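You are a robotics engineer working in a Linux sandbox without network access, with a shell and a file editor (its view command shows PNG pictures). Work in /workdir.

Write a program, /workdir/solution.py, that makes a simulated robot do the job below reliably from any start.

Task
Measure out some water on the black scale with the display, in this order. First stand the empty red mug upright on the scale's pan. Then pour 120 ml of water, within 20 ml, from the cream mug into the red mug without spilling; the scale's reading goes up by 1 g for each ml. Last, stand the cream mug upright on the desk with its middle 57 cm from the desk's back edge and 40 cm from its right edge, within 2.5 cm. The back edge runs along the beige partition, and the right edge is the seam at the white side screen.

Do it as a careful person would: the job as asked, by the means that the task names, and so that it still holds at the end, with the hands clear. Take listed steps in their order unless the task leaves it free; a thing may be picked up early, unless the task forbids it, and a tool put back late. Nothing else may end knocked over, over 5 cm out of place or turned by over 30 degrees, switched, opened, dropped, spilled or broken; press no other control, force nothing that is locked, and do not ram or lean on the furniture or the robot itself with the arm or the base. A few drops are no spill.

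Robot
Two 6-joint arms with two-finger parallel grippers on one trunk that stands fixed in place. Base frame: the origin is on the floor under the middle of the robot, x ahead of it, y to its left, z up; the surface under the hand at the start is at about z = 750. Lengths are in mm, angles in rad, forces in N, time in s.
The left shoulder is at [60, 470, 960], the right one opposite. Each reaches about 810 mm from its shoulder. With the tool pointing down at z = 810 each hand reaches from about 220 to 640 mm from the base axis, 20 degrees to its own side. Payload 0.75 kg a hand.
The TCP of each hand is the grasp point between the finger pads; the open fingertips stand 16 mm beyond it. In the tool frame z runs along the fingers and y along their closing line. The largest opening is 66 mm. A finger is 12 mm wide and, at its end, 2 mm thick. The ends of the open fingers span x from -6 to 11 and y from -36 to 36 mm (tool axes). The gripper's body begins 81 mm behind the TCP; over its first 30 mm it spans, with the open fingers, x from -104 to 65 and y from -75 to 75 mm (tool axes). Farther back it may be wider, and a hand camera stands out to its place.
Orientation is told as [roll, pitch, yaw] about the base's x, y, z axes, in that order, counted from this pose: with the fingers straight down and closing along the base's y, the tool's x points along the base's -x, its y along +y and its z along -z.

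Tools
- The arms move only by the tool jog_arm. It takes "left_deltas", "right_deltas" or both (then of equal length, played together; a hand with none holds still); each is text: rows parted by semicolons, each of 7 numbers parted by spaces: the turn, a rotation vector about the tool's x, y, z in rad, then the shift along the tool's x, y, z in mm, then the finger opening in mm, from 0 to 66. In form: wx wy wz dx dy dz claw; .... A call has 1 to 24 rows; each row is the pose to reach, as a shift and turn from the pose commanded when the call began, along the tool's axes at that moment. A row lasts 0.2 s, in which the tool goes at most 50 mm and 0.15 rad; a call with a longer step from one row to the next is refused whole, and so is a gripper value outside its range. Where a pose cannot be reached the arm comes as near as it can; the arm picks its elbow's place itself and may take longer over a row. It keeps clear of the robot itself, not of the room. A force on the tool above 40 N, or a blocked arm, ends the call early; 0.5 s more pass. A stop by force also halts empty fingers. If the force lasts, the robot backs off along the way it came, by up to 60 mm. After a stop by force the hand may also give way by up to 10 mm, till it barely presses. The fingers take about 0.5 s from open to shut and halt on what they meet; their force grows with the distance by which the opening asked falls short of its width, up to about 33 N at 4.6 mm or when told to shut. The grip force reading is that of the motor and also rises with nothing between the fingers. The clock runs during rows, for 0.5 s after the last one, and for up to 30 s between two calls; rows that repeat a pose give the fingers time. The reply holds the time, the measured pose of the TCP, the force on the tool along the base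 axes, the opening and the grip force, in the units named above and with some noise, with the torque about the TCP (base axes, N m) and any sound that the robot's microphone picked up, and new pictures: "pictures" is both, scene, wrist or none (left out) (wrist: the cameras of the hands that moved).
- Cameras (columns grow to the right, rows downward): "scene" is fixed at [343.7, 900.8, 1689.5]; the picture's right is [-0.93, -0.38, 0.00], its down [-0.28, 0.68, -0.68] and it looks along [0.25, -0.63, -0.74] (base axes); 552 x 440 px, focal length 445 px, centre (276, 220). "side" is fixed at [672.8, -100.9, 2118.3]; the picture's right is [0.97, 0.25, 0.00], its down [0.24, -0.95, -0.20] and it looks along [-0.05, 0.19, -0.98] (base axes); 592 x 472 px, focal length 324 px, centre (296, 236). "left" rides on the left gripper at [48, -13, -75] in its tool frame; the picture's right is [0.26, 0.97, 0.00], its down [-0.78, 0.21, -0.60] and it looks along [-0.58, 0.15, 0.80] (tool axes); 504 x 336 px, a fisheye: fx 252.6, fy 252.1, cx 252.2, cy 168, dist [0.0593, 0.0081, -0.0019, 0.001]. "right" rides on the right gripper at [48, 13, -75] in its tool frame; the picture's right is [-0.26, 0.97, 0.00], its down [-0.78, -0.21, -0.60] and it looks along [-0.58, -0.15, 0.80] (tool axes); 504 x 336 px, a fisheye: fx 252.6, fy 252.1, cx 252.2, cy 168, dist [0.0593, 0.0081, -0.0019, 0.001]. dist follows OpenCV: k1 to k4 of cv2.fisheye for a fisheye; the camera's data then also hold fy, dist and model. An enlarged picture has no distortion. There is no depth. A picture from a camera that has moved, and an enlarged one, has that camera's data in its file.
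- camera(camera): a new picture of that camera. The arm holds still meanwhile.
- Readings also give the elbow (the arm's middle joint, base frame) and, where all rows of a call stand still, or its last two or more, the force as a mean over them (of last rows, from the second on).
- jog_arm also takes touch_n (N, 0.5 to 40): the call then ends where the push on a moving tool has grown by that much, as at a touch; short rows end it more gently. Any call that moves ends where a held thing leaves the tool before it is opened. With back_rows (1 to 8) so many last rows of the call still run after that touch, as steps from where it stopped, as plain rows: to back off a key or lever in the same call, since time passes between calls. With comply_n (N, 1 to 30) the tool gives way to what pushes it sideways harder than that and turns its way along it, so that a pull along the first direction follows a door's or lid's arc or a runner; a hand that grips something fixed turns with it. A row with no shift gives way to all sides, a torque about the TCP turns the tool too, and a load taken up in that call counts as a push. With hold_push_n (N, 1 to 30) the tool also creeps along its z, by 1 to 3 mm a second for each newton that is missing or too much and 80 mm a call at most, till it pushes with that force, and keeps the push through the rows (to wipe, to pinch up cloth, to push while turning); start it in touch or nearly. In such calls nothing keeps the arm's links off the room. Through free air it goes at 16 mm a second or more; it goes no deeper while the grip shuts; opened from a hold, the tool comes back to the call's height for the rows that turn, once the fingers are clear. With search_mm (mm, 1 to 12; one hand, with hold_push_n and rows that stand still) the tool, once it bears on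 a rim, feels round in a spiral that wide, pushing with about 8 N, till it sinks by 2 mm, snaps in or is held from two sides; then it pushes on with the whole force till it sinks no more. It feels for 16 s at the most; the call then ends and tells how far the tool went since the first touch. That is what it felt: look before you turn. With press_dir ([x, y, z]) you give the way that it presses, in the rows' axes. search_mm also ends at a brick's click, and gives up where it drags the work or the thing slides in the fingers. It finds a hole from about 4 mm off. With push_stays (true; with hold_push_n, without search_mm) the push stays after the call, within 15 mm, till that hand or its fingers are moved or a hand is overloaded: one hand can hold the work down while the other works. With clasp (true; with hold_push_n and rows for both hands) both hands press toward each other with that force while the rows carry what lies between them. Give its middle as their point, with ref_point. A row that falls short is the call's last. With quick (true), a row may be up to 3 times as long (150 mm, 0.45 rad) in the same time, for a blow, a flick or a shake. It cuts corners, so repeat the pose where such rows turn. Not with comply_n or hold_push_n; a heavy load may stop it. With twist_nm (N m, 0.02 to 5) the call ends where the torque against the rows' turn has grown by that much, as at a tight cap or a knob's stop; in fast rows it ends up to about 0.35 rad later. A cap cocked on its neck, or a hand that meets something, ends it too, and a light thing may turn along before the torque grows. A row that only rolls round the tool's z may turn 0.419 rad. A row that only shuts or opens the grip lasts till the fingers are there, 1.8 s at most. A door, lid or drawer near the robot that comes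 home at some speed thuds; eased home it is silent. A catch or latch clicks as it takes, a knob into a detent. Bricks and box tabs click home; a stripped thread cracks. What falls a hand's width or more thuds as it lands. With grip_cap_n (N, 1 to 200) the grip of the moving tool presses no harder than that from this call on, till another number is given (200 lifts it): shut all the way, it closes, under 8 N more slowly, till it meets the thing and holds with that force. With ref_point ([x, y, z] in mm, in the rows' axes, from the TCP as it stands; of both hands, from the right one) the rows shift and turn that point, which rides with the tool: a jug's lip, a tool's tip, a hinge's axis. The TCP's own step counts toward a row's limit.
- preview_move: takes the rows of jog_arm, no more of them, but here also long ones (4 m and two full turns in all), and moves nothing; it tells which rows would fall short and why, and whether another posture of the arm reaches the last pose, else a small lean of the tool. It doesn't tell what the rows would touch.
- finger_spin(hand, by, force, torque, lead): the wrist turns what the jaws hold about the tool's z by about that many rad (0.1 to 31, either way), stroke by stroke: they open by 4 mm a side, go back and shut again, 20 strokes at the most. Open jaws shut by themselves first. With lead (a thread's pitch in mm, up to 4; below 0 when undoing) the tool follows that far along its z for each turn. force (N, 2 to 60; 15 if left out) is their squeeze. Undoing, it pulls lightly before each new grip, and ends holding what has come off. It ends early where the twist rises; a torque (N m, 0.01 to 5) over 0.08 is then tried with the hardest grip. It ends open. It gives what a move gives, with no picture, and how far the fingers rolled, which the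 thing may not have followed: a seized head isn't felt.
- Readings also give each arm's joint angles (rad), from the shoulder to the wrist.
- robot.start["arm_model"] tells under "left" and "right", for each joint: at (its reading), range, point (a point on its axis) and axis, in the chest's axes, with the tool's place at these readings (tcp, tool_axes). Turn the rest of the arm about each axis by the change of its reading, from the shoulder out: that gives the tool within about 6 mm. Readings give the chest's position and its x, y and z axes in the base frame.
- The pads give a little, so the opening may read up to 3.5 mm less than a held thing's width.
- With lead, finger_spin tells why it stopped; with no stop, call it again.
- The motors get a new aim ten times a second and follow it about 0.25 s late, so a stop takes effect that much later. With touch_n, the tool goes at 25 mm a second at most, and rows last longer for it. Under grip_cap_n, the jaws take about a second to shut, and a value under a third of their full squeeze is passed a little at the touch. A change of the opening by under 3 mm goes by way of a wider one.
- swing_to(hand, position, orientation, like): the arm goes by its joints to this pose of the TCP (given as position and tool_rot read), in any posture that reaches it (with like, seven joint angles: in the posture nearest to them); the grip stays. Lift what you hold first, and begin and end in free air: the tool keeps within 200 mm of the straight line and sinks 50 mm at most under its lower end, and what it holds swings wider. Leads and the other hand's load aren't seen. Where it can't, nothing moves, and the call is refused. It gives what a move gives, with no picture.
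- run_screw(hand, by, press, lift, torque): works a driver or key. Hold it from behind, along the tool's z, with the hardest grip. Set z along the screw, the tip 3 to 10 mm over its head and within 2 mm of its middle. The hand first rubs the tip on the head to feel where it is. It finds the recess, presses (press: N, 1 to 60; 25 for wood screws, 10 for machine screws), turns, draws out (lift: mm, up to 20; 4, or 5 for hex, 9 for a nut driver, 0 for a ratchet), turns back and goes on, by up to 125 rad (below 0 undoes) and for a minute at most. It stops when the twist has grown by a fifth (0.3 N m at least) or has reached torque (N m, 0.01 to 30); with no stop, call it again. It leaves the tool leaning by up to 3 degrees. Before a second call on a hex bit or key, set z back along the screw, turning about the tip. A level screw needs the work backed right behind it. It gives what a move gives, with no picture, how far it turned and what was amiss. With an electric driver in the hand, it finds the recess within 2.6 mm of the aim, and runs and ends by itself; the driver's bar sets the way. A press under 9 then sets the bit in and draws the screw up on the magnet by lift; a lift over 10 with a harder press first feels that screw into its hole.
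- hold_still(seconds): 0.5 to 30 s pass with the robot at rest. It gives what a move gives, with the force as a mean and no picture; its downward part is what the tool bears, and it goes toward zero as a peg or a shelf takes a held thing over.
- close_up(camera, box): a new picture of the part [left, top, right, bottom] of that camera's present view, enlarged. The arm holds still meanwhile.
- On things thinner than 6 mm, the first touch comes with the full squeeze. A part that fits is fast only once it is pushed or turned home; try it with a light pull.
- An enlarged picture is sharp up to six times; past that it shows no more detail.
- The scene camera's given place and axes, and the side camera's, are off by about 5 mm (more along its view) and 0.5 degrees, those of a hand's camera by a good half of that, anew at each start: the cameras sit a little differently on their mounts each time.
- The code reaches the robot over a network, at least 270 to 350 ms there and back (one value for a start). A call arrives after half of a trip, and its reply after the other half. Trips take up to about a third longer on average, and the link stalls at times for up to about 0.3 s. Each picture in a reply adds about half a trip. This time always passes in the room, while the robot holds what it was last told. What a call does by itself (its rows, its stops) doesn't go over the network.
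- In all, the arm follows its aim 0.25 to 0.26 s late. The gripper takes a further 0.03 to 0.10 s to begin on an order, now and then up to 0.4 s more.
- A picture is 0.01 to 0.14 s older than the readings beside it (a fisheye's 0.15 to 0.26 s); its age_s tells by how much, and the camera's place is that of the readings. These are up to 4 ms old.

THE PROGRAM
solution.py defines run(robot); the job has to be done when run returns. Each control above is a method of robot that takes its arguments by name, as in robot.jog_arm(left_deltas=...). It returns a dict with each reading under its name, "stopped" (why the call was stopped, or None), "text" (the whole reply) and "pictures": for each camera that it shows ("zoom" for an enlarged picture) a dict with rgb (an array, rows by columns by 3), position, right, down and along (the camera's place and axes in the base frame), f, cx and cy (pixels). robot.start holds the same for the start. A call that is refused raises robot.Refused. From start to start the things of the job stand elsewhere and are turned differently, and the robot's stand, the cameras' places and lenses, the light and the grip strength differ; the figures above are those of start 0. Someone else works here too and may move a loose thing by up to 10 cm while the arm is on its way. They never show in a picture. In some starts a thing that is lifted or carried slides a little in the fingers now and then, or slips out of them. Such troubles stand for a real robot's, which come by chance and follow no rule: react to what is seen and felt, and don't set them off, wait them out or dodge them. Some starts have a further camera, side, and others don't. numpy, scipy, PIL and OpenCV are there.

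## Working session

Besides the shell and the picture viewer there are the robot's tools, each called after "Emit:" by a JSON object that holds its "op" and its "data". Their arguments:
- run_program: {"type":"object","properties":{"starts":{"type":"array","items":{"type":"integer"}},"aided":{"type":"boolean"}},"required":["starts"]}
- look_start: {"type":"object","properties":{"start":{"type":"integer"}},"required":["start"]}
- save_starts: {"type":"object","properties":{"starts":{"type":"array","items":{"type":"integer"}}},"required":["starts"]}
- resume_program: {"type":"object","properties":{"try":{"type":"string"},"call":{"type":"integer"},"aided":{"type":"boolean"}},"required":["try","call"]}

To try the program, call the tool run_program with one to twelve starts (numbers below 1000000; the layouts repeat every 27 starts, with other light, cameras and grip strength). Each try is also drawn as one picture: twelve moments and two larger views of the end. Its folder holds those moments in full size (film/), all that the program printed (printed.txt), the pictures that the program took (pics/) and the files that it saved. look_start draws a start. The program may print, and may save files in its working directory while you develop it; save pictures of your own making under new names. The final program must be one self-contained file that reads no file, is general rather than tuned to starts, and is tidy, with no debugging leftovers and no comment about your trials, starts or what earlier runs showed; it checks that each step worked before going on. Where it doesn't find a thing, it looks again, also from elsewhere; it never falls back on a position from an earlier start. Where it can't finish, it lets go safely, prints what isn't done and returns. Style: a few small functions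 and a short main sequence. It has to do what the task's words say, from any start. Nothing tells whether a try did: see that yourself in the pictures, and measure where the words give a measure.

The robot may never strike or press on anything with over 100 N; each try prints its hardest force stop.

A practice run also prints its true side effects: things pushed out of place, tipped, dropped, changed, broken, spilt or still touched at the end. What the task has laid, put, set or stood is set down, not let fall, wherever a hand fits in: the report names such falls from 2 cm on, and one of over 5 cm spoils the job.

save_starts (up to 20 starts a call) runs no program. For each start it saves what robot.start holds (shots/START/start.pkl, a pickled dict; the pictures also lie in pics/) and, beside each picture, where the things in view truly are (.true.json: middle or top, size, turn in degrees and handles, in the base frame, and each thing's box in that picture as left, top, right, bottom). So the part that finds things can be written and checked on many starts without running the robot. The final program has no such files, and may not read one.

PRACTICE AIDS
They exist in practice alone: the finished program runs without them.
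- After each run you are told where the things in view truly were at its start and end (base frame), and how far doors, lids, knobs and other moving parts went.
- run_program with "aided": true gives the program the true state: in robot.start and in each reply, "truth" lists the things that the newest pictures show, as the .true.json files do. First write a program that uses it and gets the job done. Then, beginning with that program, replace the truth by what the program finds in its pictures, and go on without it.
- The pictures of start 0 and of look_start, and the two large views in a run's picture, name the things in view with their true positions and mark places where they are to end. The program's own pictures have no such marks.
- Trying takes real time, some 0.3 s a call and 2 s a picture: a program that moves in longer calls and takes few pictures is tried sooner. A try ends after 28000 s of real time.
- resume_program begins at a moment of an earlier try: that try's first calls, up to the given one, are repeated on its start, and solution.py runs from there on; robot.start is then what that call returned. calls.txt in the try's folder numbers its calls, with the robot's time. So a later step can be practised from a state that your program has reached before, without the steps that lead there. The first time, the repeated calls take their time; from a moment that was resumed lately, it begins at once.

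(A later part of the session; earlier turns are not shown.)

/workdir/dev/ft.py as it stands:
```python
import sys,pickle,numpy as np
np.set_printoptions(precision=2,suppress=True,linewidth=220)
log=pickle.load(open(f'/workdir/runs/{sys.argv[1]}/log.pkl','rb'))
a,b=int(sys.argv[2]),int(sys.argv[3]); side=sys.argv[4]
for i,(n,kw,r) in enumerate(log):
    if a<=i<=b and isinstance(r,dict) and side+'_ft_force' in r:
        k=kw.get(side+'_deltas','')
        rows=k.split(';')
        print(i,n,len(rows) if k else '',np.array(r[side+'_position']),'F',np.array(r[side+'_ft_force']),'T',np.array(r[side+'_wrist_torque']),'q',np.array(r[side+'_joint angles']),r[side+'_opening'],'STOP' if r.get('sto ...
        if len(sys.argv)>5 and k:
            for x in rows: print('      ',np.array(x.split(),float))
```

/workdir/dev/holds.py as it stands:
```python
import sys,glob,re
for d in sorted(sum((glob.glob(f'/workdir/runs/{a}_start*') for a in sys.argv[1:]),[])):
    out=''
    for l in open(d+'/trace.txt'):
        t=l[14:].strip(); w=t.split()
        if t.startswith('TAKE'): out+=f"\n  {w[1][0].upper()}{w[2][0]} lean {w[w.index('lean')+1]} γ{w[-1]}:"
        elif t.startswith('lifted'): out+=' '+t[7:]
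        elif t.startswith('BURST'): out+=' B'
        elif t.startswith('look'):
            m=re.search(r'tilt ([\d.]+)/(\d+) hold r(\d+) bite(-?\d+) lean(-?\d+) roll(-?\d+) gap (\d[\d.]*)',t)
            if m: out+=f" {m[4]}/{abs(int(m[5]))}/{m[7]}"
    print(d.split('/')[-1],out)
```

```bash
cd /workdir/dev; python sum.py 025 | cut -c1-300; python holds.py 025; sed -n '/TAKE red/,$p' ../runs/025_start27/trace.txt | grep -v display | sed 's/| scale[^|]*//; s/| play.*//' | cut -c1-190 | (head -8; echo ...; tail -32); python ft.py 025_start27 215 232 left | cut -c1-150
```

```text
025_start0 seam12.7 Rl45 Cr38 Cl45 300 B67.0/67.9 412 t=  380] goal [5. 4.] (bbox 9, axis 13)
025_start9 seam6.9 Rl38 Cr15 Cl45 300 B67.0/67.6 410 t=  358] goal [6. 4.] (bbox 8, axis 15)
025_start12 seam8.7 Rl0 Cl38 300 B67.0/66.0 404 B68.8/69.2 425 t=  313] goal [1. 0.] (bbox 10, axis 9)
025_start19 seam8.3 Rl0 Cl45 300 B67.0/67.4 411 t=  298] goal [ 2. -0.] (bbox 11, axis 8)
025_start21 seam7.6 Rl0 Cl38 300 B67.0/67.2 408 t=  262] goal [1. 1.] (bbox 10, axis 9)
025_start27 seam14.5 Rl45 [ 58 !!! Mishap the left hand cannot set the red mug down at [658. 150. 767.] Rl45 Cr38 Cl45 300 B67.0/66.8 407 B69.1/69.0 427 [225 !!! Mishap the left arm was stopped: stopped in row 5 (left hand): the force on the tool p HIGH [230 !!! Mishap the left arm was stopped: stop
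025_start0 
  Rl lean 45 γ-152: [-0.7  1.2 34.8] M 0.95 13/40/8.6 13/40/8.6
  Cr lean 38 γ-93: [-8.4 -7.3 31.5] M 1.27 15/27/6.1 15/27/6.1
  Cl lean 45 γ-72: [ 1.4  1.2 32.8] M 1.19 12/43/9.4 12/42/9.0 12/42/8.6 12/42/8.6 B 7/42/8.6 11/43/8.6
025_start12 
  Rl lean 0 γ148: [-0.1 -0.1 35.5] M 0.8 20/1/3.6 20/1/3.6
  Cl lean 38 γ-62: [-22.3  27.1  29.3] M 1.26 14/27/6.0 13/26/5.7 13/26/5.5 B 14/26/5.5 14/25/5.5 16/22/5.5 13/26/5.5 B 13/26/5.5 11/21/4.8
025_start19 
  Rl lean 0 γ112: [ 0.2  1.  36. ] M 0.92 17/0/4.7 16/1/4.7
  Cl lean 45 γ-62: [-26.3  30.2  31.9] M 1.26 7/37/6.8 8/36/6.8 8/36/6.8 8/36/6.8 8/36/6.8 B 8/36/6.7 8/34/6.7
025_start21 
  Rl lean 0 γ108: [-0.3 -0.8 36. ] M 0.87 21/1/4.8 21/1/4.8
  Cl lean 38 γ-62: [-12.6  13.5  33.3] M 1.26 14/26/5.2 12/27/5.2 13/27/5.2 B 14/25/5.2 12/26/5.2
025_start27 
  Rl lean 45 γ-162: [-0.7  1.5 31.5] M 0.96 13/34/6.8
  Rl lean 45 γ-162: [-2.5  0.5 32.2] M 0.97 13/34/7.0 13/34/7.0
  Cr lean 38 γ-103: [-12.4 -11.8  30.8] M 1.27 12/30/7.4 13/31/7.4
  Cl lean 45 γ-72: [-0.5  0.9 32.7] M 1.19 14/43/9.6 14/42/9.6 13/43/9.2 13/42/9.0 B 12/42/9.0 13/42/9.0 B 13/42/9.0
025_start9 
  Rl lean 38 γ-98: [-0.1  1.7 33.2] M 1.11 16/29/7.1 17/28/7.1
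  Cr lean 15 γ-88: [ 0.5 -0.8 33.3] M 1.15 15/14/5.5 15/14/5.5
  Cl lean 45 γ-62: [-0.3  1.6 30.9] M 1.23 9/35/6.4 8/34/6.4 7/36/6.3 B 7/35/6.3 9/34/6.3
[ 50 t=   94] TAKE red left [421.3 113.3 827. ] lean 45 facing -95 grip-handle -162
[ 51 t=   97] settle left [421.3 113.3 869. ] [ 0.4 -0.9  1. ] [-0. -0. -0.] elbow 1.73 M 0.81
[ 54 t=  104] lifted [-0.7  1.5 31.5] M 0.96
[ 58 t=  107] look sc si le | red mug sclesi [7 5 0] h3 tilt 10.6/11 hold r35 bite13 lean34 roll2 gap 6.8| cream mug scsi [6 2 0] h-0 
[ 58 t=  107] !!! Mishap the left hand cannot set the red mug down at [658. 150. 767.]
[ 59 t=  110] SET red mug [456.6 101.8 750. ] handle -15
[ 60 t=  113] settle left [422.  101.5 843.8] [-0.5 -0.4 -0.1] [-0.   0.1 -0.3] elbow 1.66 M 0.99
[ 69 t=  133] look sc si | red mug scsi [8 4 0] h3| cream mug sisc [6 2 0] h-0
...
216 hold_still  [646.9  90.1 967.5] F [ 3.9 -1.7 -4.6] T [0.09 0.05 0.02] q [ 0.42  0.8   0.    1.22  1.95  0.63 -1.38] 9.0 
218 hold_still  [647.1  90.4 967.4] F [ 2.6 -2.9 -4.7] T [0.01 0.06 0.  ] q [ 0.42  0.79  0.    1.22  1.95  0.63 -1.38] 8.8 
219 hold_still  [647.1  90.5 967.5] F [ 2.4 -0.9 -4.9] T [0.06 0.03 0.01] q [ 0.42  0.79  0.    1.22  1.95  0.63 -1.38] 8.8 
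221 hold_still  [647.2  90.6 967.6] F [ 3.  -1.2 -5.1] T [0.04 0.02 0.03] q [ 0.41  0.79  0.    1.23  1.95  0.63 -1.38] 8.8 
222 hold_still  [647.2  90.6 967.6] F [ 1.8 -1.6 -4.7] T [ 0.01  0.07 -0.03] q [ 0.41  0.79  0.    1.23  1.95  0.63 -1.38] 8.8 
224 jog_arm 24 [637.5  89.  945.3] F [-9.4  2.9  0.7] T [0.31 0.12 0.27] q [ 0.43  0.79  0.    1.27  1.92  0.6  -1.38] 8.8 STOP
225 swing_to  [636.7  88.1 944.2] F [ 3.9 -2.4 -5.1] T [-0.27  0.   -0.26] q [ 0.43  0.79  0.    1.27  1.91  0.6  -1.37] 8.8 
226 jog_arm  [636.6  88.2 944.3] F [ 2.8 -1.9 -5.3] T [-0.23  0.07 -0.2 ] q [ 0.43  0.79  0.    1.27  1.91  0.6  -1.37] 8.8 
227 jog_arm 4 [636.6  88.2 944.4] F [ 3.8 -1.2 -6.2] T [-0.21  0.08 -0.17] q [ 0.43  0.79  0.    1.27  1.91  0.6  -1.37] 8.8 
228 jog_arm 6 [637.1  88.1 945.2] F [ 31.2 -13.5 -19.7] T [-0.17  0.08 -0.24] q [ 0.43  0.79  0.    1.26  1.84  0.58 -1.29] 8.8 
229 jog_arm 22 [631.6  85.7 942. ] F [-9.4  3.8 -0.1] T [-0.02 -0.04 -0.35] q [ 0.44  0.78  0.    1.27  1.84  0.59 -1.29] 8.8 STOP
230 swing_to  [630.3  84.3 940.9] F [-1.6  1.1 -5.4] T [-0.26  0.   -0.27] q [ 0.44  0.78  0.    1.27  1.82  0.59 -1.28] 8.8 
231 jog_arm 4 [630.4  84.3 940.9] F [ 2.3 -1.  -6.3] T [-0.27  0.08 -0.24] q [ 0.44  0.78  0.    1.27  1.82  0.58 -1.27] 8.8 
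232 jog_arm 24 [624.9  15.2 891.5] F [-19.   15.   -6.1] T [-0.24 -0.24  0.02] q [0.68 1.03 0.   0.65 0.02 0.7  0.12] 8.8 
```

```bash
cd /workdir; wc -l src/*; cat src/a_head.py src/c_arm.py
```

```text
   83 src/a_head.py
  399 src/b_vision.py
  184 src/c_arm.py
  161 src/d_sight.py
  178 src/e_plan.py
  360 src/f_job.py
   18 src/g_main.py
 1383 total
"""Stand the red mug on the scale, pour 120 ml into it from the cream mug, and set the cream mug down at its mark.

Lengths are in mm, angles in rad, and places are in the robot's base frame.
"""
import collections
import contextlib
import copy
import itertools

import cv2
import numpy as np
from scipy.ndimage import gaussian_filter1d, maximum_filter, uniform_filter1d
from scipy.spatial.distance import cdist
from scipy.spatial.transform import Rotation

AMOUNT, FROM_BACK, FROM_RIGHT = 120, 570.0, 400.0
DESK_Z, SCALE_Z = 750.0, 768.0
MUG_R, MUG_H, WALL_R, HANDLE_R = 39.0, 95.0, 37.0, 77.0
EMPTY_MASS, FULL_MASS = 0.3, 0.55
SCALE_HALF, DISPLAY_HALF = np.array([110.0, 85.0]), np.array([12.0, 30.0])
PAN_AT, DISPLAY_AT = np.array([18.0, 0.0, 0.0]), np.array([-86.5, 0.0, 0.0])
SCREEN_LENGTH, SCREEN_H = 505.0, 200.0
PLATFORM_X, PLATFORM_Z = 165.0, 835.0
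X, Y, Z = np.eye(3)
DOWN = np.diag([-1.0, 1.0, -1.0])
CUBE = np.array(list(itertools.product((-1.0, 1.0), repeat=3)))
DEG = np.pi / 180


class Failure(Exception):
    """The job cannot be finished."""


class Mishap(Failure):
    """Something went amiss that another try may mend."""


# ---------------------------------------------------------------- geometry

def norm(v):
    return np.linalg.norm(v, axis=-1)


def unit(v):
    return v / (norm(v)[..., None] + 1e-12)


def turn(vector):
    return Rotation.from_rotvec(vector).as_matrix()


def turn_of(matrix):
    return Rotation.from_matrix(matrix).as_rotvec()


def spin(axis, angle):
    c, s = np.cos(angle), np.sin(angle)
    return np.array([[c, 0, s], [0, 1, 0], [-s, 0, c]] if axis is Y else [[c, -s, 0], [s, c, 0], [0, 0, 1]])


def compose(pose, local):
    return pose[0] + pose[1] @ local[0], pose[1] @ local[1]


def between(start, end, share):
    return start[0] + share * (end[0] - start[0]), turn(share * turn_of(end[1] @ start[1].T)) @ start[1]


def heading(angle):
    return np.stack([np.cos(angle), np.sin(angle), np.zeros_like(angle, float)], -1)


def azimuth(v):
    return np.arctan2(v[..., 1], v[..., 0])


def wrap(angle):
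    return (angle + np.pi) % (2 * np.pi) - np.pi


def grid(*axes):
    return np.stack(np.meshgrid(*axes, indexing='ij'), -1).astype(float)


# ---------------------------------------------------------------- the arms

MIRROR = {'left': np.array([-1, 1, 1, -1, 1, -1]), 'right': np.ones(6)}
SHOULDER = {'left': np.array([60.0, 470.0, 960.0]), 'right': np.array([60.0, -470.0, 960.0])}
UPPER_ARM, KINK, FOREARM, WRIST = 305.9, 0.1965, 300.0, 199.8
LOWEST = np.array([-3.05, -1.81, 0.03, -3.05, -1.83, -3.05])
HIGHEST = np.array([3.05, 1.22, 3.10, 3.05, 2.19, 3.05])
MASSES, EASY_MOMENT, SURE_MOMENT = np.array([0.8, 1.0, 0.45]), 1.19, 1.28
SAG, DRAG, FRICTION = np.array([0, 0.032, 0.0135, 0, 0, 0]), 0.011, np.array([0.003, 0.010, 0.003, 0.0045, 0.004, 0.004])
ROW_TIME, WIDE, CLEAR_Z = 0.2, 66.0, 1020.0


def chain(side, joints):
    """The shoulder, elbow, wrist and TCP, and the tool's axes, at these joint angles."""
    q = joints * MIRROR[side]
    forearm = spin(Z, q[0]) @ spin(Y, q[1] + q[2])
    R = forearm @ spin(Z, q[3]) @ spin(Y, q[4]) @ spin(Z, q[5])
    links = [SHOULDER[side], UPPER_ARM * (spin(Z, q[0]) @ spin(Y, q[1] + KINK))[:, 2], FOREARM * forearm[:, 2], WRIST * R[:, 2]]
    return np.cumsum(links, axis=0), R


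def forward(side, joints):
    points, R = chain(side, joints)
    return points[-1], R


def inverse(side, p, R):
    """The joint angles for a tool pose, elbow up and wrist bent down; None if it is out of reach."""
    wrist = p - WRIST * R[:, 2] - SHOULDER[side]
    cosine = (wrist @ wrist - UPPER_ARM ** 2 - FOREARM ** 2) / (2 * UPPER_ARM * FOREARM)
    if abs(cosine) > 1:
        return None
    bend, waist = np.arccos(cosine), azimuth(wrist)
    lift = np.arctan2(norm(wrist[:2]), wrist[2]) - np.arctan2(FOREARM * np.sin(bend), UPPER_ARM + FOREARM * cosine) - KINK
    M = (spin(Z, waist) @ spin(Y, lift + bend + KINK)).T @ R
    return MIRROR[side] * [waist, lift, bend + KINK, azimuth(M[:, 2]), np.arccos(M[2, 2]), np.arctan2(M[2, 1], -M[2, 0])]


def joint_path(side, poses, stride):
    """The joint angles for a row of tool poses; None if one is out of reach or a joint would jump between two."""
    path = [inverse(side, *pose) for pose in poses]
    if any(joints is None for joints in path) or np.abs(np.diff(path, axis=0)).max() > stride:
        return None
    return path


def moments(side, joints, load=0.0, place=None):
    """What gravity asks of each joint, in kg m, with a load at this place or else at the TCP."""
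    points = chain(side, joints)[0]
    radii = np.r_[points, [points[-1] if place is None else place]] @ heading(joints[0] * MIRROR[side][0]) / 1000
    return np.array([0, *((radii[1:] - radius) @ [*MASSES, load] for radius in radii[:2]), 0, 0, 0])


def tool(facing, lean=0.0):
    """Tool axes with the camera looking towards this azimuth and the fingers leaning that way from straight down."""
    return spin(Z, facing) @ spin(Y, -lean) @ DOWN


def eased(seconds):
    count = max(1, int(np.ceil(seconds / ROW_TIME)))
    return (1 - np.cos(np.pi * np.arange(1, count + 1) / count)) / 2


def strain(side, p, R, load=0.0, place=None):
    """How awkward and heavy a tool pose is: 0 for an easy one, infinite for one beyond the joints or near a dead point."""
    joints = inverse(side, p, R)
    if joints is None:
        return np.inf
    margins = np.r_[np.minimum(joints - LOWEST, HIGHEST - joints) - 0.15, joints[2] - 0.85, joints[4] - 0.25]
    heavy = (max(moments(side, joints, load, place)[1] - EASY_MOMENT, 0) / 0.06) ** 2
    return np.inf if margins.min() < 0 else np.clip(1 - margins / 0.5, 0, 1) ** 2 @ [1, 1, 1, 1, 1, 1, 5, 1] + heavy


class Arm:
    """One arm. Poses are true ones: its joints' offsets, sag and friction are made up for here."""

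    def __init__(self, robot, side):
        self.robot, self.side = robot, side
        self.offsets, self.play, self.bias = np.zeros((3, 6))
        self.opening, self.load = WIDE, 0.0
        self.note(robot.start)
        self.take_bearings()

    def note(self, reply):
        self.joints = np.delete(reply[self.side + '_joint angles'], 2)
        self.gap = reply[self.side + '_opening']

    def pose(self):
        return forward(self.side, self.joints + self.offsets + self.play)

    def take_bearings(self):
        """Commands the pose that the arm has, since rows count from the commanded one."""
        self.command = self.joints - SAG * moments(self.side, self.joints, self.load)
        p, R = forward(self.side, self.command)
        with contextlib.suppress(self.robot.Refused):
            self.note(self.robot.swing_to(hand=self.side, position=p.tolist(), like=np.insert(self.command, 2, 0).tolist(),
                                          orientation=Rotation.from_matrix(R @ DOWN).as_euler('xyz').tolist()))

    def jog(self, commands):
        """Plays joint commands as rows."""
        poses = [forward(self.side, self.command)]
        for command in commands:
            start, end = poses[-1], forward(self.side, command)
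            count = int(max(norm(end[0] - start[0]) / 49, norm(turn_of(end[1] @ start[1].T)) / 0.148)) + 1
            poses += [between(start, end, k / count) for k in range(1, count + 1)]
        for first in range(0, len(poses) - 1, 24):
            p0, R0 = poses[first]
            rows = [[*turn_of(R0.T @ R), *(R0.T @ (p - p0)), self.opening] for p, R in poses[first + 1:first + 25]]
            text = '; '.join(' '.join(f'{value:.5f}' for value in row) for row in rows)
            reply = self.robot.jog_arm(**{self.side + '_deltas': text})
            self.note(reply)
            if reply['stopped']:
                self.take_bearings()
                raise Mishap(f'the {self.side} arm was stopped: {reply["stopped"]}')
        self.command = commands[-1]

    def follow(self, path, rest=2, learn=0.5):
        """Goes along true joint angles, one set a row, leading each joint by its friction and easing off at the end."""
        path = np.array(path) - self.offsets - self.play
        lead, commands = np.zeros(6), []
        for joints, step in zip(path, np.diff([self.joints, *path], axis=0)):
            lead, weight = np.clip(lead + step / 0.003, -1, 1), moments(self.side, joints, self.load)
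            still = joints - SAG * weight - self.bias
            commands.append(still + lead * (FRICTION + DRAG * np.abs(weight)))
        self.jog(commands + [commands[-1]] * rest + [still])
        self.bias = self.bias + learn * np.clip(self.joints - path[-1], -0.03, 0.03) * np.abs(lead)

    def solve(self, poses):
        path = joint_path(self.side, [self.pose(), *poses], 1.5)
        if path is None:
            raise Mishap(f'the {self.side} hand cannot reach {poses[-1][0].round()}')
        return path[1:]

    def move(self, p, R, speed=120.0, learn=0.5):
        """Goes in a straight line, at this mean speed; a radian counts as 250 mm."""
        start = self.pose()
        length = max(norm(p - start[0]), 250 * norm(turn_of(R @ start[1].T)))
        self.follow(self.solve([between(start, (p, R), share) for share in eased(length / speed + 0.3)]), learn=learn)

    def settle(self, p, R, speed=120.0):
        """Goes to a pose and corrects what the arm falls short of it."""
        for _ in range(3):
            self.move(p, R, speed)
            now = self.pose()
            if norm(now[0] - p) < 3 and norm(turn_of(now[1] @ R.T)) < 0.02:
                return

    def raised(self, p, R, height):
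        """A pose lifted to this height, or as near to it as the arm reaches with ease."""
        poses = [(p + rise * Z, R) for rise in np.arange(height - p[2], 0, -10)]
        return next((pose for pose in poses if strain(self.side, *pose) < np.inf), (p, R))

    def travel(self, p, R):
        """Takes the empty hand to a pose by its joints, by way of a height that clears all things."""
        if self.pose()[0][2] < CLEAR_Z - 20:
            self.move(*self.raised(*self.pose(), CLEAR_Z), speed=150)
        self.play[:] = 0
        start, end = self.joints + self.offsets, inverse(self.side, *self.raised(p, R, CLEAR_Z))
        seconds = np.max(np.abs(end - start) / [0.35, 0.35, 0.4, 0.6, 0.5, 0.5]) + 0.5
        self.follow([start + (end - start) * share for share in eased(seconds)])
        if norm(self.pose()[0] - p) > 15:
            self.move(p, R)

    def park(self):
        rest = SHOULDER[self.side] + [190, 0, 140]
        if norm(self.pose()[0] - rest) > 40:
            self.opening = WIDE
            self.travel(rest, tool(0))

    def grip(self, opening):
        self.opening = opening
        self.jog([self.command] * 4)

    def vantages(self, target, facing, distance, height):
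        """Easy poses from which the hand's camera sees a point, with costs: the less, the nearer to what is asked."""
        found = []
        for swing, back in itertools.product(np.arange(-180, 180, 10) * DEG, range(75, 700, 25)):
            p = (target - back * heading(facing + swing)) * [1, 1, 0] + height * Z
            R = tool(facing + swing, np.arctan2(back, height - target[2]) - 14 * DEG)
            cost = strain(self.side, p, R) + abs(swing) / 0.4 + abs(back - distance) / 100
            if cost < np.inf and p[0] > PLATFORM_X + 30:
                found.append((cost, (p, R)))
        return sorted(found, key=lambda entry: entry[0])
```

```bash
cd /workdir; cat src/e_plan.py src/g_main.py
```

```text
# ---------------------------------------------------------------- planning

RELAY_COST = 9.0
Hold = collections.namedtuple('Hold', 'arm pose settled lean side')
ANGLES = np.arange(36) * 10 * DEG
SUMS = (np.arange(36)[:, None] + np.arange(36)) % 36
BITE, ABOVE, CARRY_Z = 18.0, 60.0, SCALE_Z + 19
HAND = np.concatenate([grid(np.linspace(*span, count), np.linspace(-half, half, count), [z]).reshape(-1, 3)
                       for z, span, half, count in ((16, (-6, 6), 21, 2), (-15, (-10, 12), 34, 2), (-48, (-15, 18), 47, 3),
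                                                    (-81, (-104, 65), 75, 6), (-140, (-104, 75), 75, 6),
                                                    (-200, (-60, 60), 60, 4))])
SHELL = np.concatenate([MUG_R * heading(ANGLES[::2]) + height * Z for height in (0, 32, 64, MUG_H)]
                       + [[(55, 0, 25), (72, 0, 45), (HANDLE_R, 0, 66), (62, 0, 88)]])


def pinch(lean, side):
    """The pose of a tool that pinches a mug's rim on the mug's x, which is on the tool's left (side 1) or right."""
    return np.array([WALL_R, -side * 5.0, MUG_H - BITE]), tool(-side * np.pi / 2, lean)


def back_of(hold):
    """The azimuth of a held mug's back, which is opposite the lip that it pours over; that lip lies towards the wrist."""
    grip = azimuth(hold[0])
    return grip + 0.7 * np.arcsin(hold[1][:, 2] @ heading(grip + np.pi / 2))


def pouring_hold(hold):
    """The pose of the tool that holds a mug, in the mug's axes turned to have x towards its back."""
    return compose((np.zeros(3), spin(Z, -back_of(hold))), hold)


def tilted(red, back, degrees, reach=0, gap=14):
    """The pose of a mug that pours, its x towards this azimuth, with its lip so far beyond the red mug's middle."""
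    tilt = degrees * DEG
    R = spin(Z, back) @ spin(Y, -tilt)
    rise = gap + max(min((MUG_R + reach) / np.tan(tilt), MUG_H * np.cos(tilt)), 0)
    return red - reach * heading(back) + (MUG_H + rise) * Z - R @ [-MUG_R, 0, MUG_H], R


def beside(red, back, arm):
    """The upright pose from which the pouring mug begins to tilt; near enough to the shoulder to be raised there."""
    offset = (2 * MUG_R + 26) * heading(back)
    inwards = (SHOULDER[arm.side] - red - offset) * [1, 1, 0]
    drawn = offset + np.clip(norm(inwards) - 545, 0, 130) * unit(inwards)
    return red + max(norm(drawn), norm(offset)) * unit(drawn) + 70 * Z, spin(Z, back)


def crowding(gap):
    return np.inf if gap < 4 else max(2 - gap / 15, 0) ** 2


def apart_from_handle(angle, least):
    """The cost of a direction that lies this far from a handle's."""
    spare = np.abs(wrap(angle)) - least * DEG
    return np.where(spare < 0, np.inf, np.clip(1 - spare / 0.5, 0, 1))


def relative(costs):
    return costs - costs.min() if costs.min() < np.inf else np.zeros_like(costs)


class Planner:
    """Rates ways to handle a mug. Its tables run over holds and over the angle from the handle round to the grip."""

    def __init__(self, sight):
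        self.sight = sight
        self.holds = [Hold(arm, pinch(lean, side), pinch(0.85 * lean, side), lean, side) for arm in sight.arms.values()
                      for lean in DEG * np.array([0, 15, 30, 38, 45]) for side in (1, -1)]
        self.free_lip = np.array([apart_from_handle(ANGLES + back_of(hold.settled) + np.pi, 60) for hold in self.holds])

    def room(self, points, mug):
        """The least gap between points and the furniture or the standing mugs other than this one."""
        desk = (points - self.sight.desk.p) @ self.sight.desk.R
        gaps = [np.maximum(points[:, 0] - PLATFORM_X, points[:, 2] - PLATFORM_Z),
                np.max([np.abs(desk[:, 1]) - 25, -SCREEN_LENGTH - 10 - desk[:, 0], desk[:, 2] - SCREEN_H], axis=0)]
        for other in (self.sight.red, self.sight.cream):
            if other is not mug and not other.holder:
                x, y, z = ((points - other.p) @ other.R).T
                flat = np.minimum(np.hypot(x, y) - MUG_R, np.hypot(x - x.clip(0, HANDLE_R - 7), y) - 7)
                gaps.append(np.maximum(flat, z - MUG_H))
        return np.min(gaps)

    def cost(self, arm, hold, load, poses, ignored):
        """How awkward and how tight it is to hold a mug in these poses."""
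        tools = [compose(pose, hold) for pose in poses]
        total = np.inf if joint_path(arm.side, tools, 1.6) is None else 0
        for pose, (p, R) in zip(poses, tools):
            total += strain(arm.side, p, R, load, pose[0] + pose[1][:, 2] * MUG_H / 2)
            if total == np.inf:
                return total
            twist = wrap(azimuth(R[:, 1]) - np.pi / 2 - azimuth(p - SHOULDER[arm.side]))
            total += twist ** 4 / 3 + crowding(self.room(p + HAND @ R.T, ignored))
        return total / len(poses)

    def standing(self, mug, arm, hold, foot, lifting):
        """Costs of lifting a mug at this place or of lowering it there, by the azimuth of the hold's x."""
        load = mug.mass * (0.8 if lifting else 0.5)
        return np.array([self.cost(arm, hold, load, [(foot + rise * Z, spin(Z, angle)) for rise in (0, ABOVE)], mug)
                         for angle in ANGLES])

    def handle_room(self, mug, foot):
        """Costs of a mug's standing at this place, by its handle's azimuth."""
        return np.array([crowding(self.room(foot + SHELL @ spin(Z, handle).T, mug)) for handle in ANGLES])

    def pouring(self, arm, hold, red):
        """Costs of pouring into a mug at this place, by the azimuth of the cream mug's back."""
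        def poses(back):
            tilts = [tilted(red, back, degrees) for degrees in (34, 50, 67, 85)]
            return [beside(red, back, arm), between(beside(red, back, arm), tilts[0], 0.5), *tilts]

        detour, load = 1 - np.cos(ANGLES - azimuth(self.sight.cream.p - red)), FULL_MASS - AMOUNT / 1000
        return detour + [self.cost(arm, pouring_hold(hold), load, poses(back), self.sight.red) for back in ANGLES]

    def stands(self, mug, foot, lifting):
        """The table for a mug that is lifted at this place or lowered there, by its handle's azimuth as well."""
        table = np.array([self.standing(mug, hold.arm, hold.pose if lifting else hold.settled, foot, lifting)
                          + 6 * lifting * hold.lean ** 4 for hold in self.holds])
        behind = np.array([wrap(-hold.side * ANGLES) for hold in self.holds])
        spare = np.where(behind > 0, behind - 0.6 * np.array([[hold.lean] for hold in self.holds]), -behind) - 45 * DEG
        return table[:, SUMS] + np.where(spare < 0, np.inf, np.clip(1 - spare / 0.4, 0, 1))[:, :, None]

    def picking(self, mug):
        return self.stands(mug, mug.p, True)[:, :, round(azimuth(mug.R[:, 0]) / ANGLES[1]) % 36]

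    def putting(self, mug, foot, wish=0):
        return (self.stands(mug, foot, False) + self.handle_room(mug, foot) + wish).min(2)

    def serving(self, red):
        """Costs of pouring, by hold and by the azimuth of the back, with what it takes to set the mug aside afterwards."""
        aside = self.putting(self.sight.cream, self.sight.mark()).min(1).clip(0, RELAY_COST)
        return np.array([self.pouring(hold.arm, hold.settled, red) for hold in self.holds]) + aside[:, None]

    def free_spots(self, mug, views):
        """Places on plain, bare desk, well away from the scale and the mark."""
        desk, scale = self.sight.desk, self.sight.scale
        spots = desk.at(grid(np.arange(-660, -300, 30), np.arange(100, 800, 30), [0]).reshape(-1, 3))
        discs = spots[:, None] + np.concatenate([radius * heading(ANGLES[::2]) for radius in (12, 26, 40, 54)])
        bare = np.zeros(len(spots), bool)
        for view in views:
            light, yellow, red = (view.read(channel, discs) for channel in (LIGHT, YELLOW, RED))
            bare |= (light.min(1) > 0.55) & (np.ptp(light, axis=1) < 0.3) & (np.abs([yellow, red]).max((0, 2)) < 0.09)
        return spots[bare & ~scale.covers(discs).any(1) & (norm(spots - self.sight.mark()) > 70)]

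    def route(self, mug, end):
        """A low way for a held mug to this pose, as the mug's poses; round what is in the way, else over it."""
        def fares(way):
            poses = [between(a, b, share) for a, b in zip([start, *way], way) for share in np.linspace(0, 1, 8)]
            tools = [compose(pose, mug.hold) for pose in poses]
            gaps = [self.room(np.r_[p + SHELL @ R.T, q + HAND @ S.T], mug) for (p, R), (q, S) in zip(poses, tools)]
            reached = joint_path(mug.holder.side, tools, 2.0) is not None
            return min(*gaps, 18) - min(gaps[0], gaps[-1], 18) if reached else -np.inf

        mug.ride()
        start, across = (mug.p, mug.R), np.cross(Z, unit((end[0] - mug.p) * [1, 1, 0]))
        ways = []
        for height, swerve in itertools.product((CARRY_Z, SCALE_Z + MUG_H + 22), (0, 40, -40, 80, -80, 130, -130)):
            first, last = ((np.r_[p[:2], height], R) for p, R in (start, end))
            middle = between(first, last, 0.5)
            ways.append([first, *[(middle[0] + swerve * across, middle[1])] * (swerve != 0), last, end])
        return max(ways, key=lambda way: min(fares(way), -2))

    def outlooks(self, arm, back):
        """Poses from which the free hand sees the display and both mugs, clear of the pouring; the best first."""
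        sight, display, red = self.sight, self.sight.scale.at(DISPLAY_AT), self.sight.red.p
        poses = [beside(red, back, sight.cream.holder), *(tilted(red, back, degrees) for degrees in (40, 60, 85))]
        tools = [compose(pose, pouring_hold(sight.cream.hold)) for pose in poses]
        swept = [np.r_[p + SHELL @ R.T, q + HAND @ S.T] for (p, R), (q, S) in zip(poses, tools)]
        target, found = (display + sight.red.at(Z * MUG_H)) / 2, []
        for height in (950, 1030, 1110):
            for cost, (p, R) in arm.vantages(target, azimuth(target - SHOULDER[arm.side]), 200, height):
                hand = p + HAND @ R.T
                if cdist(hand, np.concatenate(swept)).min() > 90 and self.room(hand, None) > 60:
                    line = np.linspace(display, p + R @ [48, 0, -75], 30)
                    hidden = self.room(line, None) < 25 or cdist(line, swept[1]).min() < 35
                    found.append((cost + 6 * hidden, (p, R)))
        return sorted(found, key=lambda entry: entry[0])


def run(robot):
    job = Job(robot)
    steps = [('finding the things and the edges of the desk', job.survey),
             ('standing the red mug on the scale', job.stand_red),
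             ('pouring the water', job.pour),
             ('standing the cream mug on its mark', job.set_aside)]
    try:
        while steps:
            job.persist(steps[0][1])
            steps.pop(0)
    except Failure as failure:
        print(f'Not done, since {failure}: {"; ".join(name for name, _ in steps)}.')
    with contextlib.suppress(Failure):
        job.persist(job.recover)
    verdict = '' if abs(job.poured - AMOUNT) <= 20 else ' That is not the amount that was asked for.'
    print(f'The scale shows {job.poured} ml in the red mug.{verdict}')
```

```bash
cd /workdir; cat src/f_job.py
```

```text
# ---------------------------------------------------------------- the job

ML_PER_DEGREE, FIRST_FLOW = 5.8, 48.0


def spread_out(ranked, count):
    """The best few of some ranked poses, no two of them near each other."""
    poses = []
    for _, pose in ranked:
        if len(poses) < count and all(norm(pose[0] - other[0]) > 80 for other in poses):
            poses.append(pose)
    return poses


def short_of(flow):
    """A tilt, in degrees, that is safely short of this one, at which water flows."""
    return max(flow - 20, 34)


def burst(flow, top):
    """Rows (tilt, reach, gap) of one pour: briskly past the tilt at which water begins to flow, so that it does not
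    run down the wall; then with the lip going forward as the stream thins; and back, briskly at first."""
    near, brisk = np.interp(top - flow, [6, 20], [6, -5]), min(flow + 7, top - 2)
    tilts = np.r_[np.linspace(short_of(flow), brisk, int((brisk - short_of(flow)) / 7.5) + 2)[1:],
                  np.linspace(brisk, top, int((top - brisk) / 3.3) + 2)[1:]]
    reaches = np.interp(tilts, [short_of(flow), brisk, max(top - 5, brisk), top], [0, near, near, near + 2])
    far = 12.5 + near / 2
    return ([(tilt, reach, 10) for tilt, reach in zip(tilts, reaches)]
            + [(top, reach, 10) for reach in np.linspace(near + 4, far, 5)] + [(top - 6, far + 1, 11)]
            + list(np.linspace((top - 12, far + 1, 12), (short_of(top), 0, 14), 6)))


class Job:
    def __init__(self, robot):
        self.robot, self.arms = robot, [Arm(robot, side) for side in SHOULDER]
        self.sight = Sight(robot, self.arms)
        self.plan = Planner(self.sight)
        self.scale, self.red, self.cream = self.sight.things
        self.origin, self.barred, self.tare, self.poured, self.reached = None, False, None, 0, None

    def other(self, arm):
        return self.arms[arm is self.arms[0]]

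    # ---- looking

    def middle(self):
        return np.mean([thing.p for thing in self.sight.known] or [(480, 100, DESK_Z)], axis=0) + 40 * Z

    def calibrate(self, arm):
        """Looks at the things from two sides, which tells how this arm truly stands; gives its views."""
        views, outwards = [], azimuth(self.middle() - SHOULDER[arm.side])
        for swing, distance, height in ((0.4, 100, 1080), (-0.4, 280, 1040), (0, 200, 1120), (0.7, 300, 1100)):
            arm.travel(*arm.vantages(self.middle(), outwards + swing, distance, height)[0][1])
            view = self.sight.look(arm, first=True)[-1]
            views += [view] * (sum(view in seen for seen in self.sight.seen.values()) >= 2)
            if len(views) == 2:
                return views
        raise Mishap(f'the {arm.side} hand does not see the things')

    def glances(self, arm, target, facing, distance, height):
        """Views of a place from up to three vantages, one at a time."""
        for pose in spread_out(arm.vantages(target, facing, distance, height), 3):
            arm.travel(*pose)
            yield self.sight.look(arm)[-1]

    def survey(self):
        sight, desk, (left, right) = self.sight, self.sight.desk, self.arms
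        for arm in self.arms:
            arm.park()
        views = sight.look(first=True) + self.calibrate(left)
        for thing in sight.things:
            if thing not in sight.known:
                self.locate(thing)
        for view in self.glances(left, self.scale.at([450, -250, 0]), azimuth(self.scale.R[:, 0]) - 0.3, 450, 1120):
            views = sight.renewed(views + [view])
            if desk.find_back(views, self.scale) > 15 and desk.find_screen(views) > 0.5:
                break
        else:
            raise Failure("the desk's back edge is not to be seen")
        left.park()
        views += self.calibrate(right)
        seam = desk.at([-SCREEN_LENGTH - 70, 0, 0])
        views += [sight.take(camera, seam + CUBE * [150, 150, 0]) for camera in sight.fixed]
        for view in self.glances(right, seam, azimuth(desk.R[:, 0]), 100, 1080):
            views = sight.renewed(views + [view])
            if desk.find_back(views, self.scale) and desk.find_screen(views) and desk.find_seam(views) > 2:
                break
        else:
            raise Failure("the seam at the desk's right edge is not to be seen")
        sight.fit_desk(views)
        right.park()

    def locate(self, thing, *arms):
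        """Looks at everything; if this thing is not seen, looks for it from elsewhere with a free hand."""
        self.sight.look(*arms)
        for arm in self.arms:
            if not self.sight.seen[thing] and not any(mug.holder is arm for mug in self.sight.held()):
                outwards = azimuth(self.middle() - SHOULDER[arm.side])
                any(self.sight.seen[thing] for _ in self.glances(arm, self.middle(), outwards, 250, 1120))
                arm.park()
        if not self.sight.seen[thing]:
            raise Mishap(f'the {thing.name} is not to be seen')

    # ---- handling a mug

    def fetch(self, mug, onward):
        """Picks a mug up in the way that best suits what comes next, whose table onward gives."""
        for _ in range(6):
            later = onward()
            later = later - min(later.min(), 99)
            costs = self.plan.picking(mug) + later
            if costs.min() > RELAY_COST and self.relay(mug, later, costs.min()):
                continue
            if costs.min() == np.inf:
                raise Failure(f'there is no way to take the {mug.name}')
            row, column = np.unravel_index(np.argmin(costs), costs.shape)
            hold, grip, was = self.plan.holds[row], azimuth(mug.R[:, 0]) + ANGLES[column], mug.at(HANDLE_R * X)
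            self.other(hold.arm).park()
            hold.arm.travel(*compose((mug.p + ABOVE * Z, spin(Z, grip)), hold.pose))
            self.locate(mug, hold.arm)
            p, R = compose((mug.p, spin(Z, grip)), hold.pose)
            if norm(mug.at(HANDLE_R * X) - was) < 25 and norm(hold.arm.pose()[0] - ABOVE * Z - p) < 25:
                return self.take(mug, hold.arm, p, R)
        raise Mishap(f'the {mug.name} does not stay where it is seen')

    def take(self, mug, arm, p, R):
        arm.opening = 36
        arm.settle(p + 42 * Z, R)
        arm.move(p, R, speed=60, learn=0)
        arm.grip(0)
        if not 2.5 < arm.gap < 12:
            raise Mishap(f'the fingers missed the rim of the {mug.name}')
        self.origin, self.barred = (mug.p, mug.R), False
        mug.note_hold(arm)
        self.lift(mug, p, R)
        self.check_hold(mug)

    def lift(self, mug, p, R):
        """Lifts a mug a little; if it is too far out for the shoulder to raise, first draws it nearer along the desk."""
        arm = mug.holder
        too_far = min((moments(arm.side, arm.joints, mug.mass)[1] - SURE_MOMENT) * 450, 70)
        if too_far > 5:
            arm.load, p = mug.mass / 4, p + too_far * unit((SHOULDER[arm.side] - p) * [1, 1, 0])
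            arm.move(p, R, speed=30, learn=0)
        arm.load = mug.mass
        arm.move(p + (CARRY_Z - DESK_Z) * Z, R, speed=50)

    def check_hold(self, mug, *helpers):
        """Sees how a mug lies in the fingers now."""
        self.sight.look(mug.holder, *helpers)
        if mug.holder.gap < 2.5 or not self.sight.seen[mug]:
            raise Mishap(f'the {mug.name} is not in the hand as it should be')

    def carry(self, mug, pose):
        for way in self.plan.route(mug, pose):
            p, R = compose(way, mug.hold)
            now = mug.holder.pose()
            if norm(p - now[0]) + 100 * norm(turn_of(R @ now[1].T)) > 12:
                mug.holder.move(p, R, speed=90)

    def put(self, mug, place, wish=0, middle=0.0):
        """Stands the held mug on the place that this function gives; middle is that far towards its handle."""
        arm = mug.holder
        for _ in range(4):
            foot = place()
            costs = self.plan.standing(mug, arm, mug.hold, foot, False) + self.plan.handle_room(mug, foot) + wish
            if costs.min() == np.inf:
                raise Mishap(f'the {arm.side} hand cannot set the {mug.name} down at {foot.round()}')
            R = spin(Z, ANGLES[np.argmin(costs)])
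            self.carry(mug, (np.r_[(foot - middle * R[:, 0])[:2], CARRY_Z], R))
            self.check_hold(mug)
            if norm((mug.at(middle * X) - place())[:2]) < 20:
                self.set_down(mug, place() - middle * R[:, 0], R)
                return self.locate(mug, arm)
        raise Mishap(f'the {mug.name} does not get to its place')

    def set_down(self, mug, foot, R):
        """Lowers the held mug till it stands, lets the surface take its weight, and lets go."""
        arm = mug.holder
        arm.settle(*compose((foot + 12 * Z, R), mug.hold), speed=50)
        for load in (arm.load, 0.0):
            arm.load = load
            arm.move(*compose((foot - 2 * Z, R), mug.hold), speed=25, learn=0)
        mug.stand(foot, R)
        self.let_go(arm)

    def let_go(self, arm):
        arm.load = 0.0
        arm.grip(36)
        p, R = arm.pose()
        arm.move(*arm.raised(p, R, p[2] + ABOVE), speed=70, learn=0)
        arm.grip(WIDE)

    def put_back(self, mug):
        """Stands the held mug where it was taken from; or below the hand, if that is near there or the way back was
        barred before. If the mug is gone, notes where it may have landed."""
        mug.holder.grip(0)
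        mug.ride()
        foot = np.r_[mug.p[:2], SCALE_Z if self.scale.covers(mug.p) else DESK_Z]
        upright = spin(Z, azimuth(mug.R[:, 0] + np.cross(mug.R[:, 1], Z)))
        if mug.holder.gap < 2.5:
            return mug.stand(foot, upright)
        if self.plan.room(foot + SHELL @ upright.T, mug) < 0 or not (self.barred or norm(foot - self.origin[0]) < 75):
            self.barred, (foot, upright) = True, self.origin
            self.carry(mug, (foot + 20 * Z, upright))
        self.set_down(mug, foot, upright)

    def recover(self):
        """Empties the hands and takes them clear."""
        for arm in self.arms:
            if not any(mug.holder is arm for mug in self.sight.held()):
                if arm.opening < WIDE:
                    self.let_go(arm)
                arm.park()
        for mug in self.sight.held():
            self.put_back(mug)
            self.recover()

    def persist(self, step):
        for tries_left in range(4, -1, -1):
            try:
                if tries_left < 4:
                    self.recover()
                return step()
            except Mishap as mishap:
                if not tries_left:
                    raise
                print(f'Trying again, since {mishap}.')

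    def relay(self, mug, later, direct):
        """Stands a mug where it can be taken better, if that is worth it; tells whether it did."""
        picking, options = self.plan.picking(mug), []
        spots = self.plan.free_spots(mug, self.sight.look())
        reach = np.max([norm(spots - shoulder) for shoulder in SHOULDER.values()], axis=0) + 0.2 * norm(spots - mug.p)
        for spot in spots[np.argsort(reach)[:10]]:
            wish = (self.plan.stands(mug, spot, True) + later[:, :, None]).min((0, 1))
            putting = self.plan.putting(mug, spot, wish)
            options.append(((picking + putting).min(), spot, wish, putting))
        cost, spot, wish, putting = min(options, key=lambda option: option[0], default=[np.inf] * 4)
        if not cost + RELAY_COST / 2 < direct:
            return False
        self.fetch(mug, lambda: putting)
        self.put(mug, lambda: spot, relative(wish).clip(0, RELAY_COST))
        return True

    # ---- the steps

    def on_pan(self):
        offset = (self.red.p - self.scale.at(PAN_AT)) @ self.scale.R
        return np.abs(offset[:2]).max() < 33 and abs(offset[2]) < 5

    def stand_red(self):
        plan, red = self.plan, self.red
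        self.locate(red)
        if self.on_pan():
            return
        pan = self.scale.at(PAN_AT)
        shoulder = min(SHOULDER.values(), key=lambda shoulder: norm(shoulder - pan))
        nearer = unit((shoulder - pan) * [1, 1, 0]) * np.interp(norm((shoulder - pan)[:2]), [590, 670], [0, 24])
        fetching = (plan.picking(self.cream) + plan.free_lip).min(1).clip(0, RELAY_COST)
        serving = (plan.serving(pan + nearer) + fetching[:, None]).min(0)
        wish = relative((serving + apart_from_handle(ANGLES[:, None] - ANGLES, 70)).min(1)).clip(0, RELAY_COST)
        self.fetch(red, lambda: plan.putting(red, self.scale.at(PAN_AT) + nearer, wish))
        self.put(red, lambda: self.scale.at(PAN_AT) + nearer, wish)
        if not self.on_pan():
            raise Mishap('the red mug does not stand on the pan')

    def clear_of_red_handle(self):
        return apart_from_handle(ANGLES - azimuth(self.red.R[:, 0]), 70)

    def weigh(self, watcher, outlooks):
        """The scale's reading once it is steady; the free hand moves on to other outlooks if it cannot be read."""
        readings = []
        for _ in range(10):
            self.robot.hold_still(seconds=1.0)
            readings.append(self.sight.grams([watcher]))
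            if readings[-1] is None and outlooks:
                watcher.travel(*outlooks.pop(0))
                self.sight.look(watcher)
            elif len(readings) > 1 and None not in readings[-2:] and abs(readings[-1] - readings[-2]) <= 2:
                return readings[-1]
        raise Mishap('the display cannot be read')

    def flow_tilt(self):
        """The tilt, in degrees, from which on water flows."""
        return self.reached or FIRST_FLOW + self.poured / ML_PER_DEGREE

    def ready(self, back, watcher):
        """Brings the cream mug's lip over the red mug, tilted short of flowing, and sees that it is there."""
        def pose():
            return compose(tilted(self.red.p, back, short_of(self.flow_tilt())), pouring_hold(self.cream.hold))

        arm = self.cream.holder
        for _ in range(3):
            was = self.red.p
            arm.settle(*pose(), speed=60)
            self.check_hold(self.cream, watcher)
            if not self.sight.seen[self.red] or not self.on_pan() or norm(self.red.p - was) > 25:
                raise Mishap('the red mug is no longer where it was')
            if self.cream.hold[0][2] > MUG_H + 3:
                raise Mishap('the cream mug is sliding out of the fingers')
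            (p, R), now = pose(), arm.pose()
            if norm(now[0] - p) < 6 and norm(turn_of(now[1] @ R.T)) < 4 * DEG:
                return

    def tip(self, back, watcher):
        """One pour, to a tilt that should about give what is missing; notes the tilt that it truly reached."""
        arm, hold, flow = self.cream.holder, pouring_hold(self.cream.hold), self.flow_tilt()
        top = flow + min((AMOUNT - self.poured) / ML_PER_DEGREE, 19)
        path = arm.solve([compose(tilted(self.red.p, back, *row), hold) for row in burst(flow, top)])
        self.reached = None
        arm.follow(path, learn=0)
        self.check_hold(self.cream, watcher)
        steepest = compose(tilted(self.red.p, back, top), hold)[1]
        self.reached = np.arccos((steepest @ self.cream.hold[1].T)[2, 2]) / DEG

    def measure_out(self, back, watcher):
        """Pours and weighs by turns till the amount is there; leaves the cream mug upright beside the red one."""
        arm, cream = self.cream.holder, self.cream
        outlooks = spread_out(self.plan.outlooks(watcher, back), 4)
        if outlooks:
            watcher.travel(*outlooks.pop(0))
        self.check_hold(cream, watcher)
        grams = self.weigh(watcher, outlooks)
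        self.tare = self.tare or grams
        self.poured = grams - self.tare
        arm.move(*compose(beside(self.red.p, back, arm), pouring_hold(cream.hold)), speed=80)
        try:
            while self.poured < AMOUNT - 12 and self.flow_tilt() < 95:
                self.ready(back, watcher)
                self.tip(back, watcher)
                self.poured = self.weigh(watcher, outlooks) - self.tare
                arm.load = cream.mass = FULL_MASS - self.poured / 1000
        finally:
            arm.move(*compose(beside(self.red.p, back, arm), pouring_hold(cream.hold)), speed=50)

    def pour(self):
        plan, red, cream = self.plan, self.red, self.cream
        self.stand_red()
        self.fetch(cream, lambda: (plan.serving(red.p) + self.clear_of_red_handle()).min(1)[:, None] + plan.free_lip)
        arm, watcher = cream.holder, self.other(cream.holder)
        costs = plan.pouring(arm, cream.hold, red.p) + self.clear_of_red_handle()
        if costs.min() == np.inf:
            raise Mishap('the red mug cannot be reached with this hold')
        back = ANGLES[np.argmin(costs)]
        p, R = beside(red.p, back, arm)
        self.carry(cream, (np.r_[p[:2], CARRY_Z], R @ spin(Z, -back_of(cream.hold))))
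        self.measure_out(back, watcher)
        watcher.park()

    def set_aside(self):
        cream, mark, middle = self.cream, self.sight.mark, (HANDLE_R - MUG_R) / 4
        if not cream.holder:
            self.locate(cream)
            self.fetch(cream, lambda: self.plan.putting(cream, mark()))
        self.put(cream, mark, middle=middle)
        if norm(cream.at(middle * X) - mark()) > 10:
            raise Mishap('the cream mug does not stand on its mark')
```

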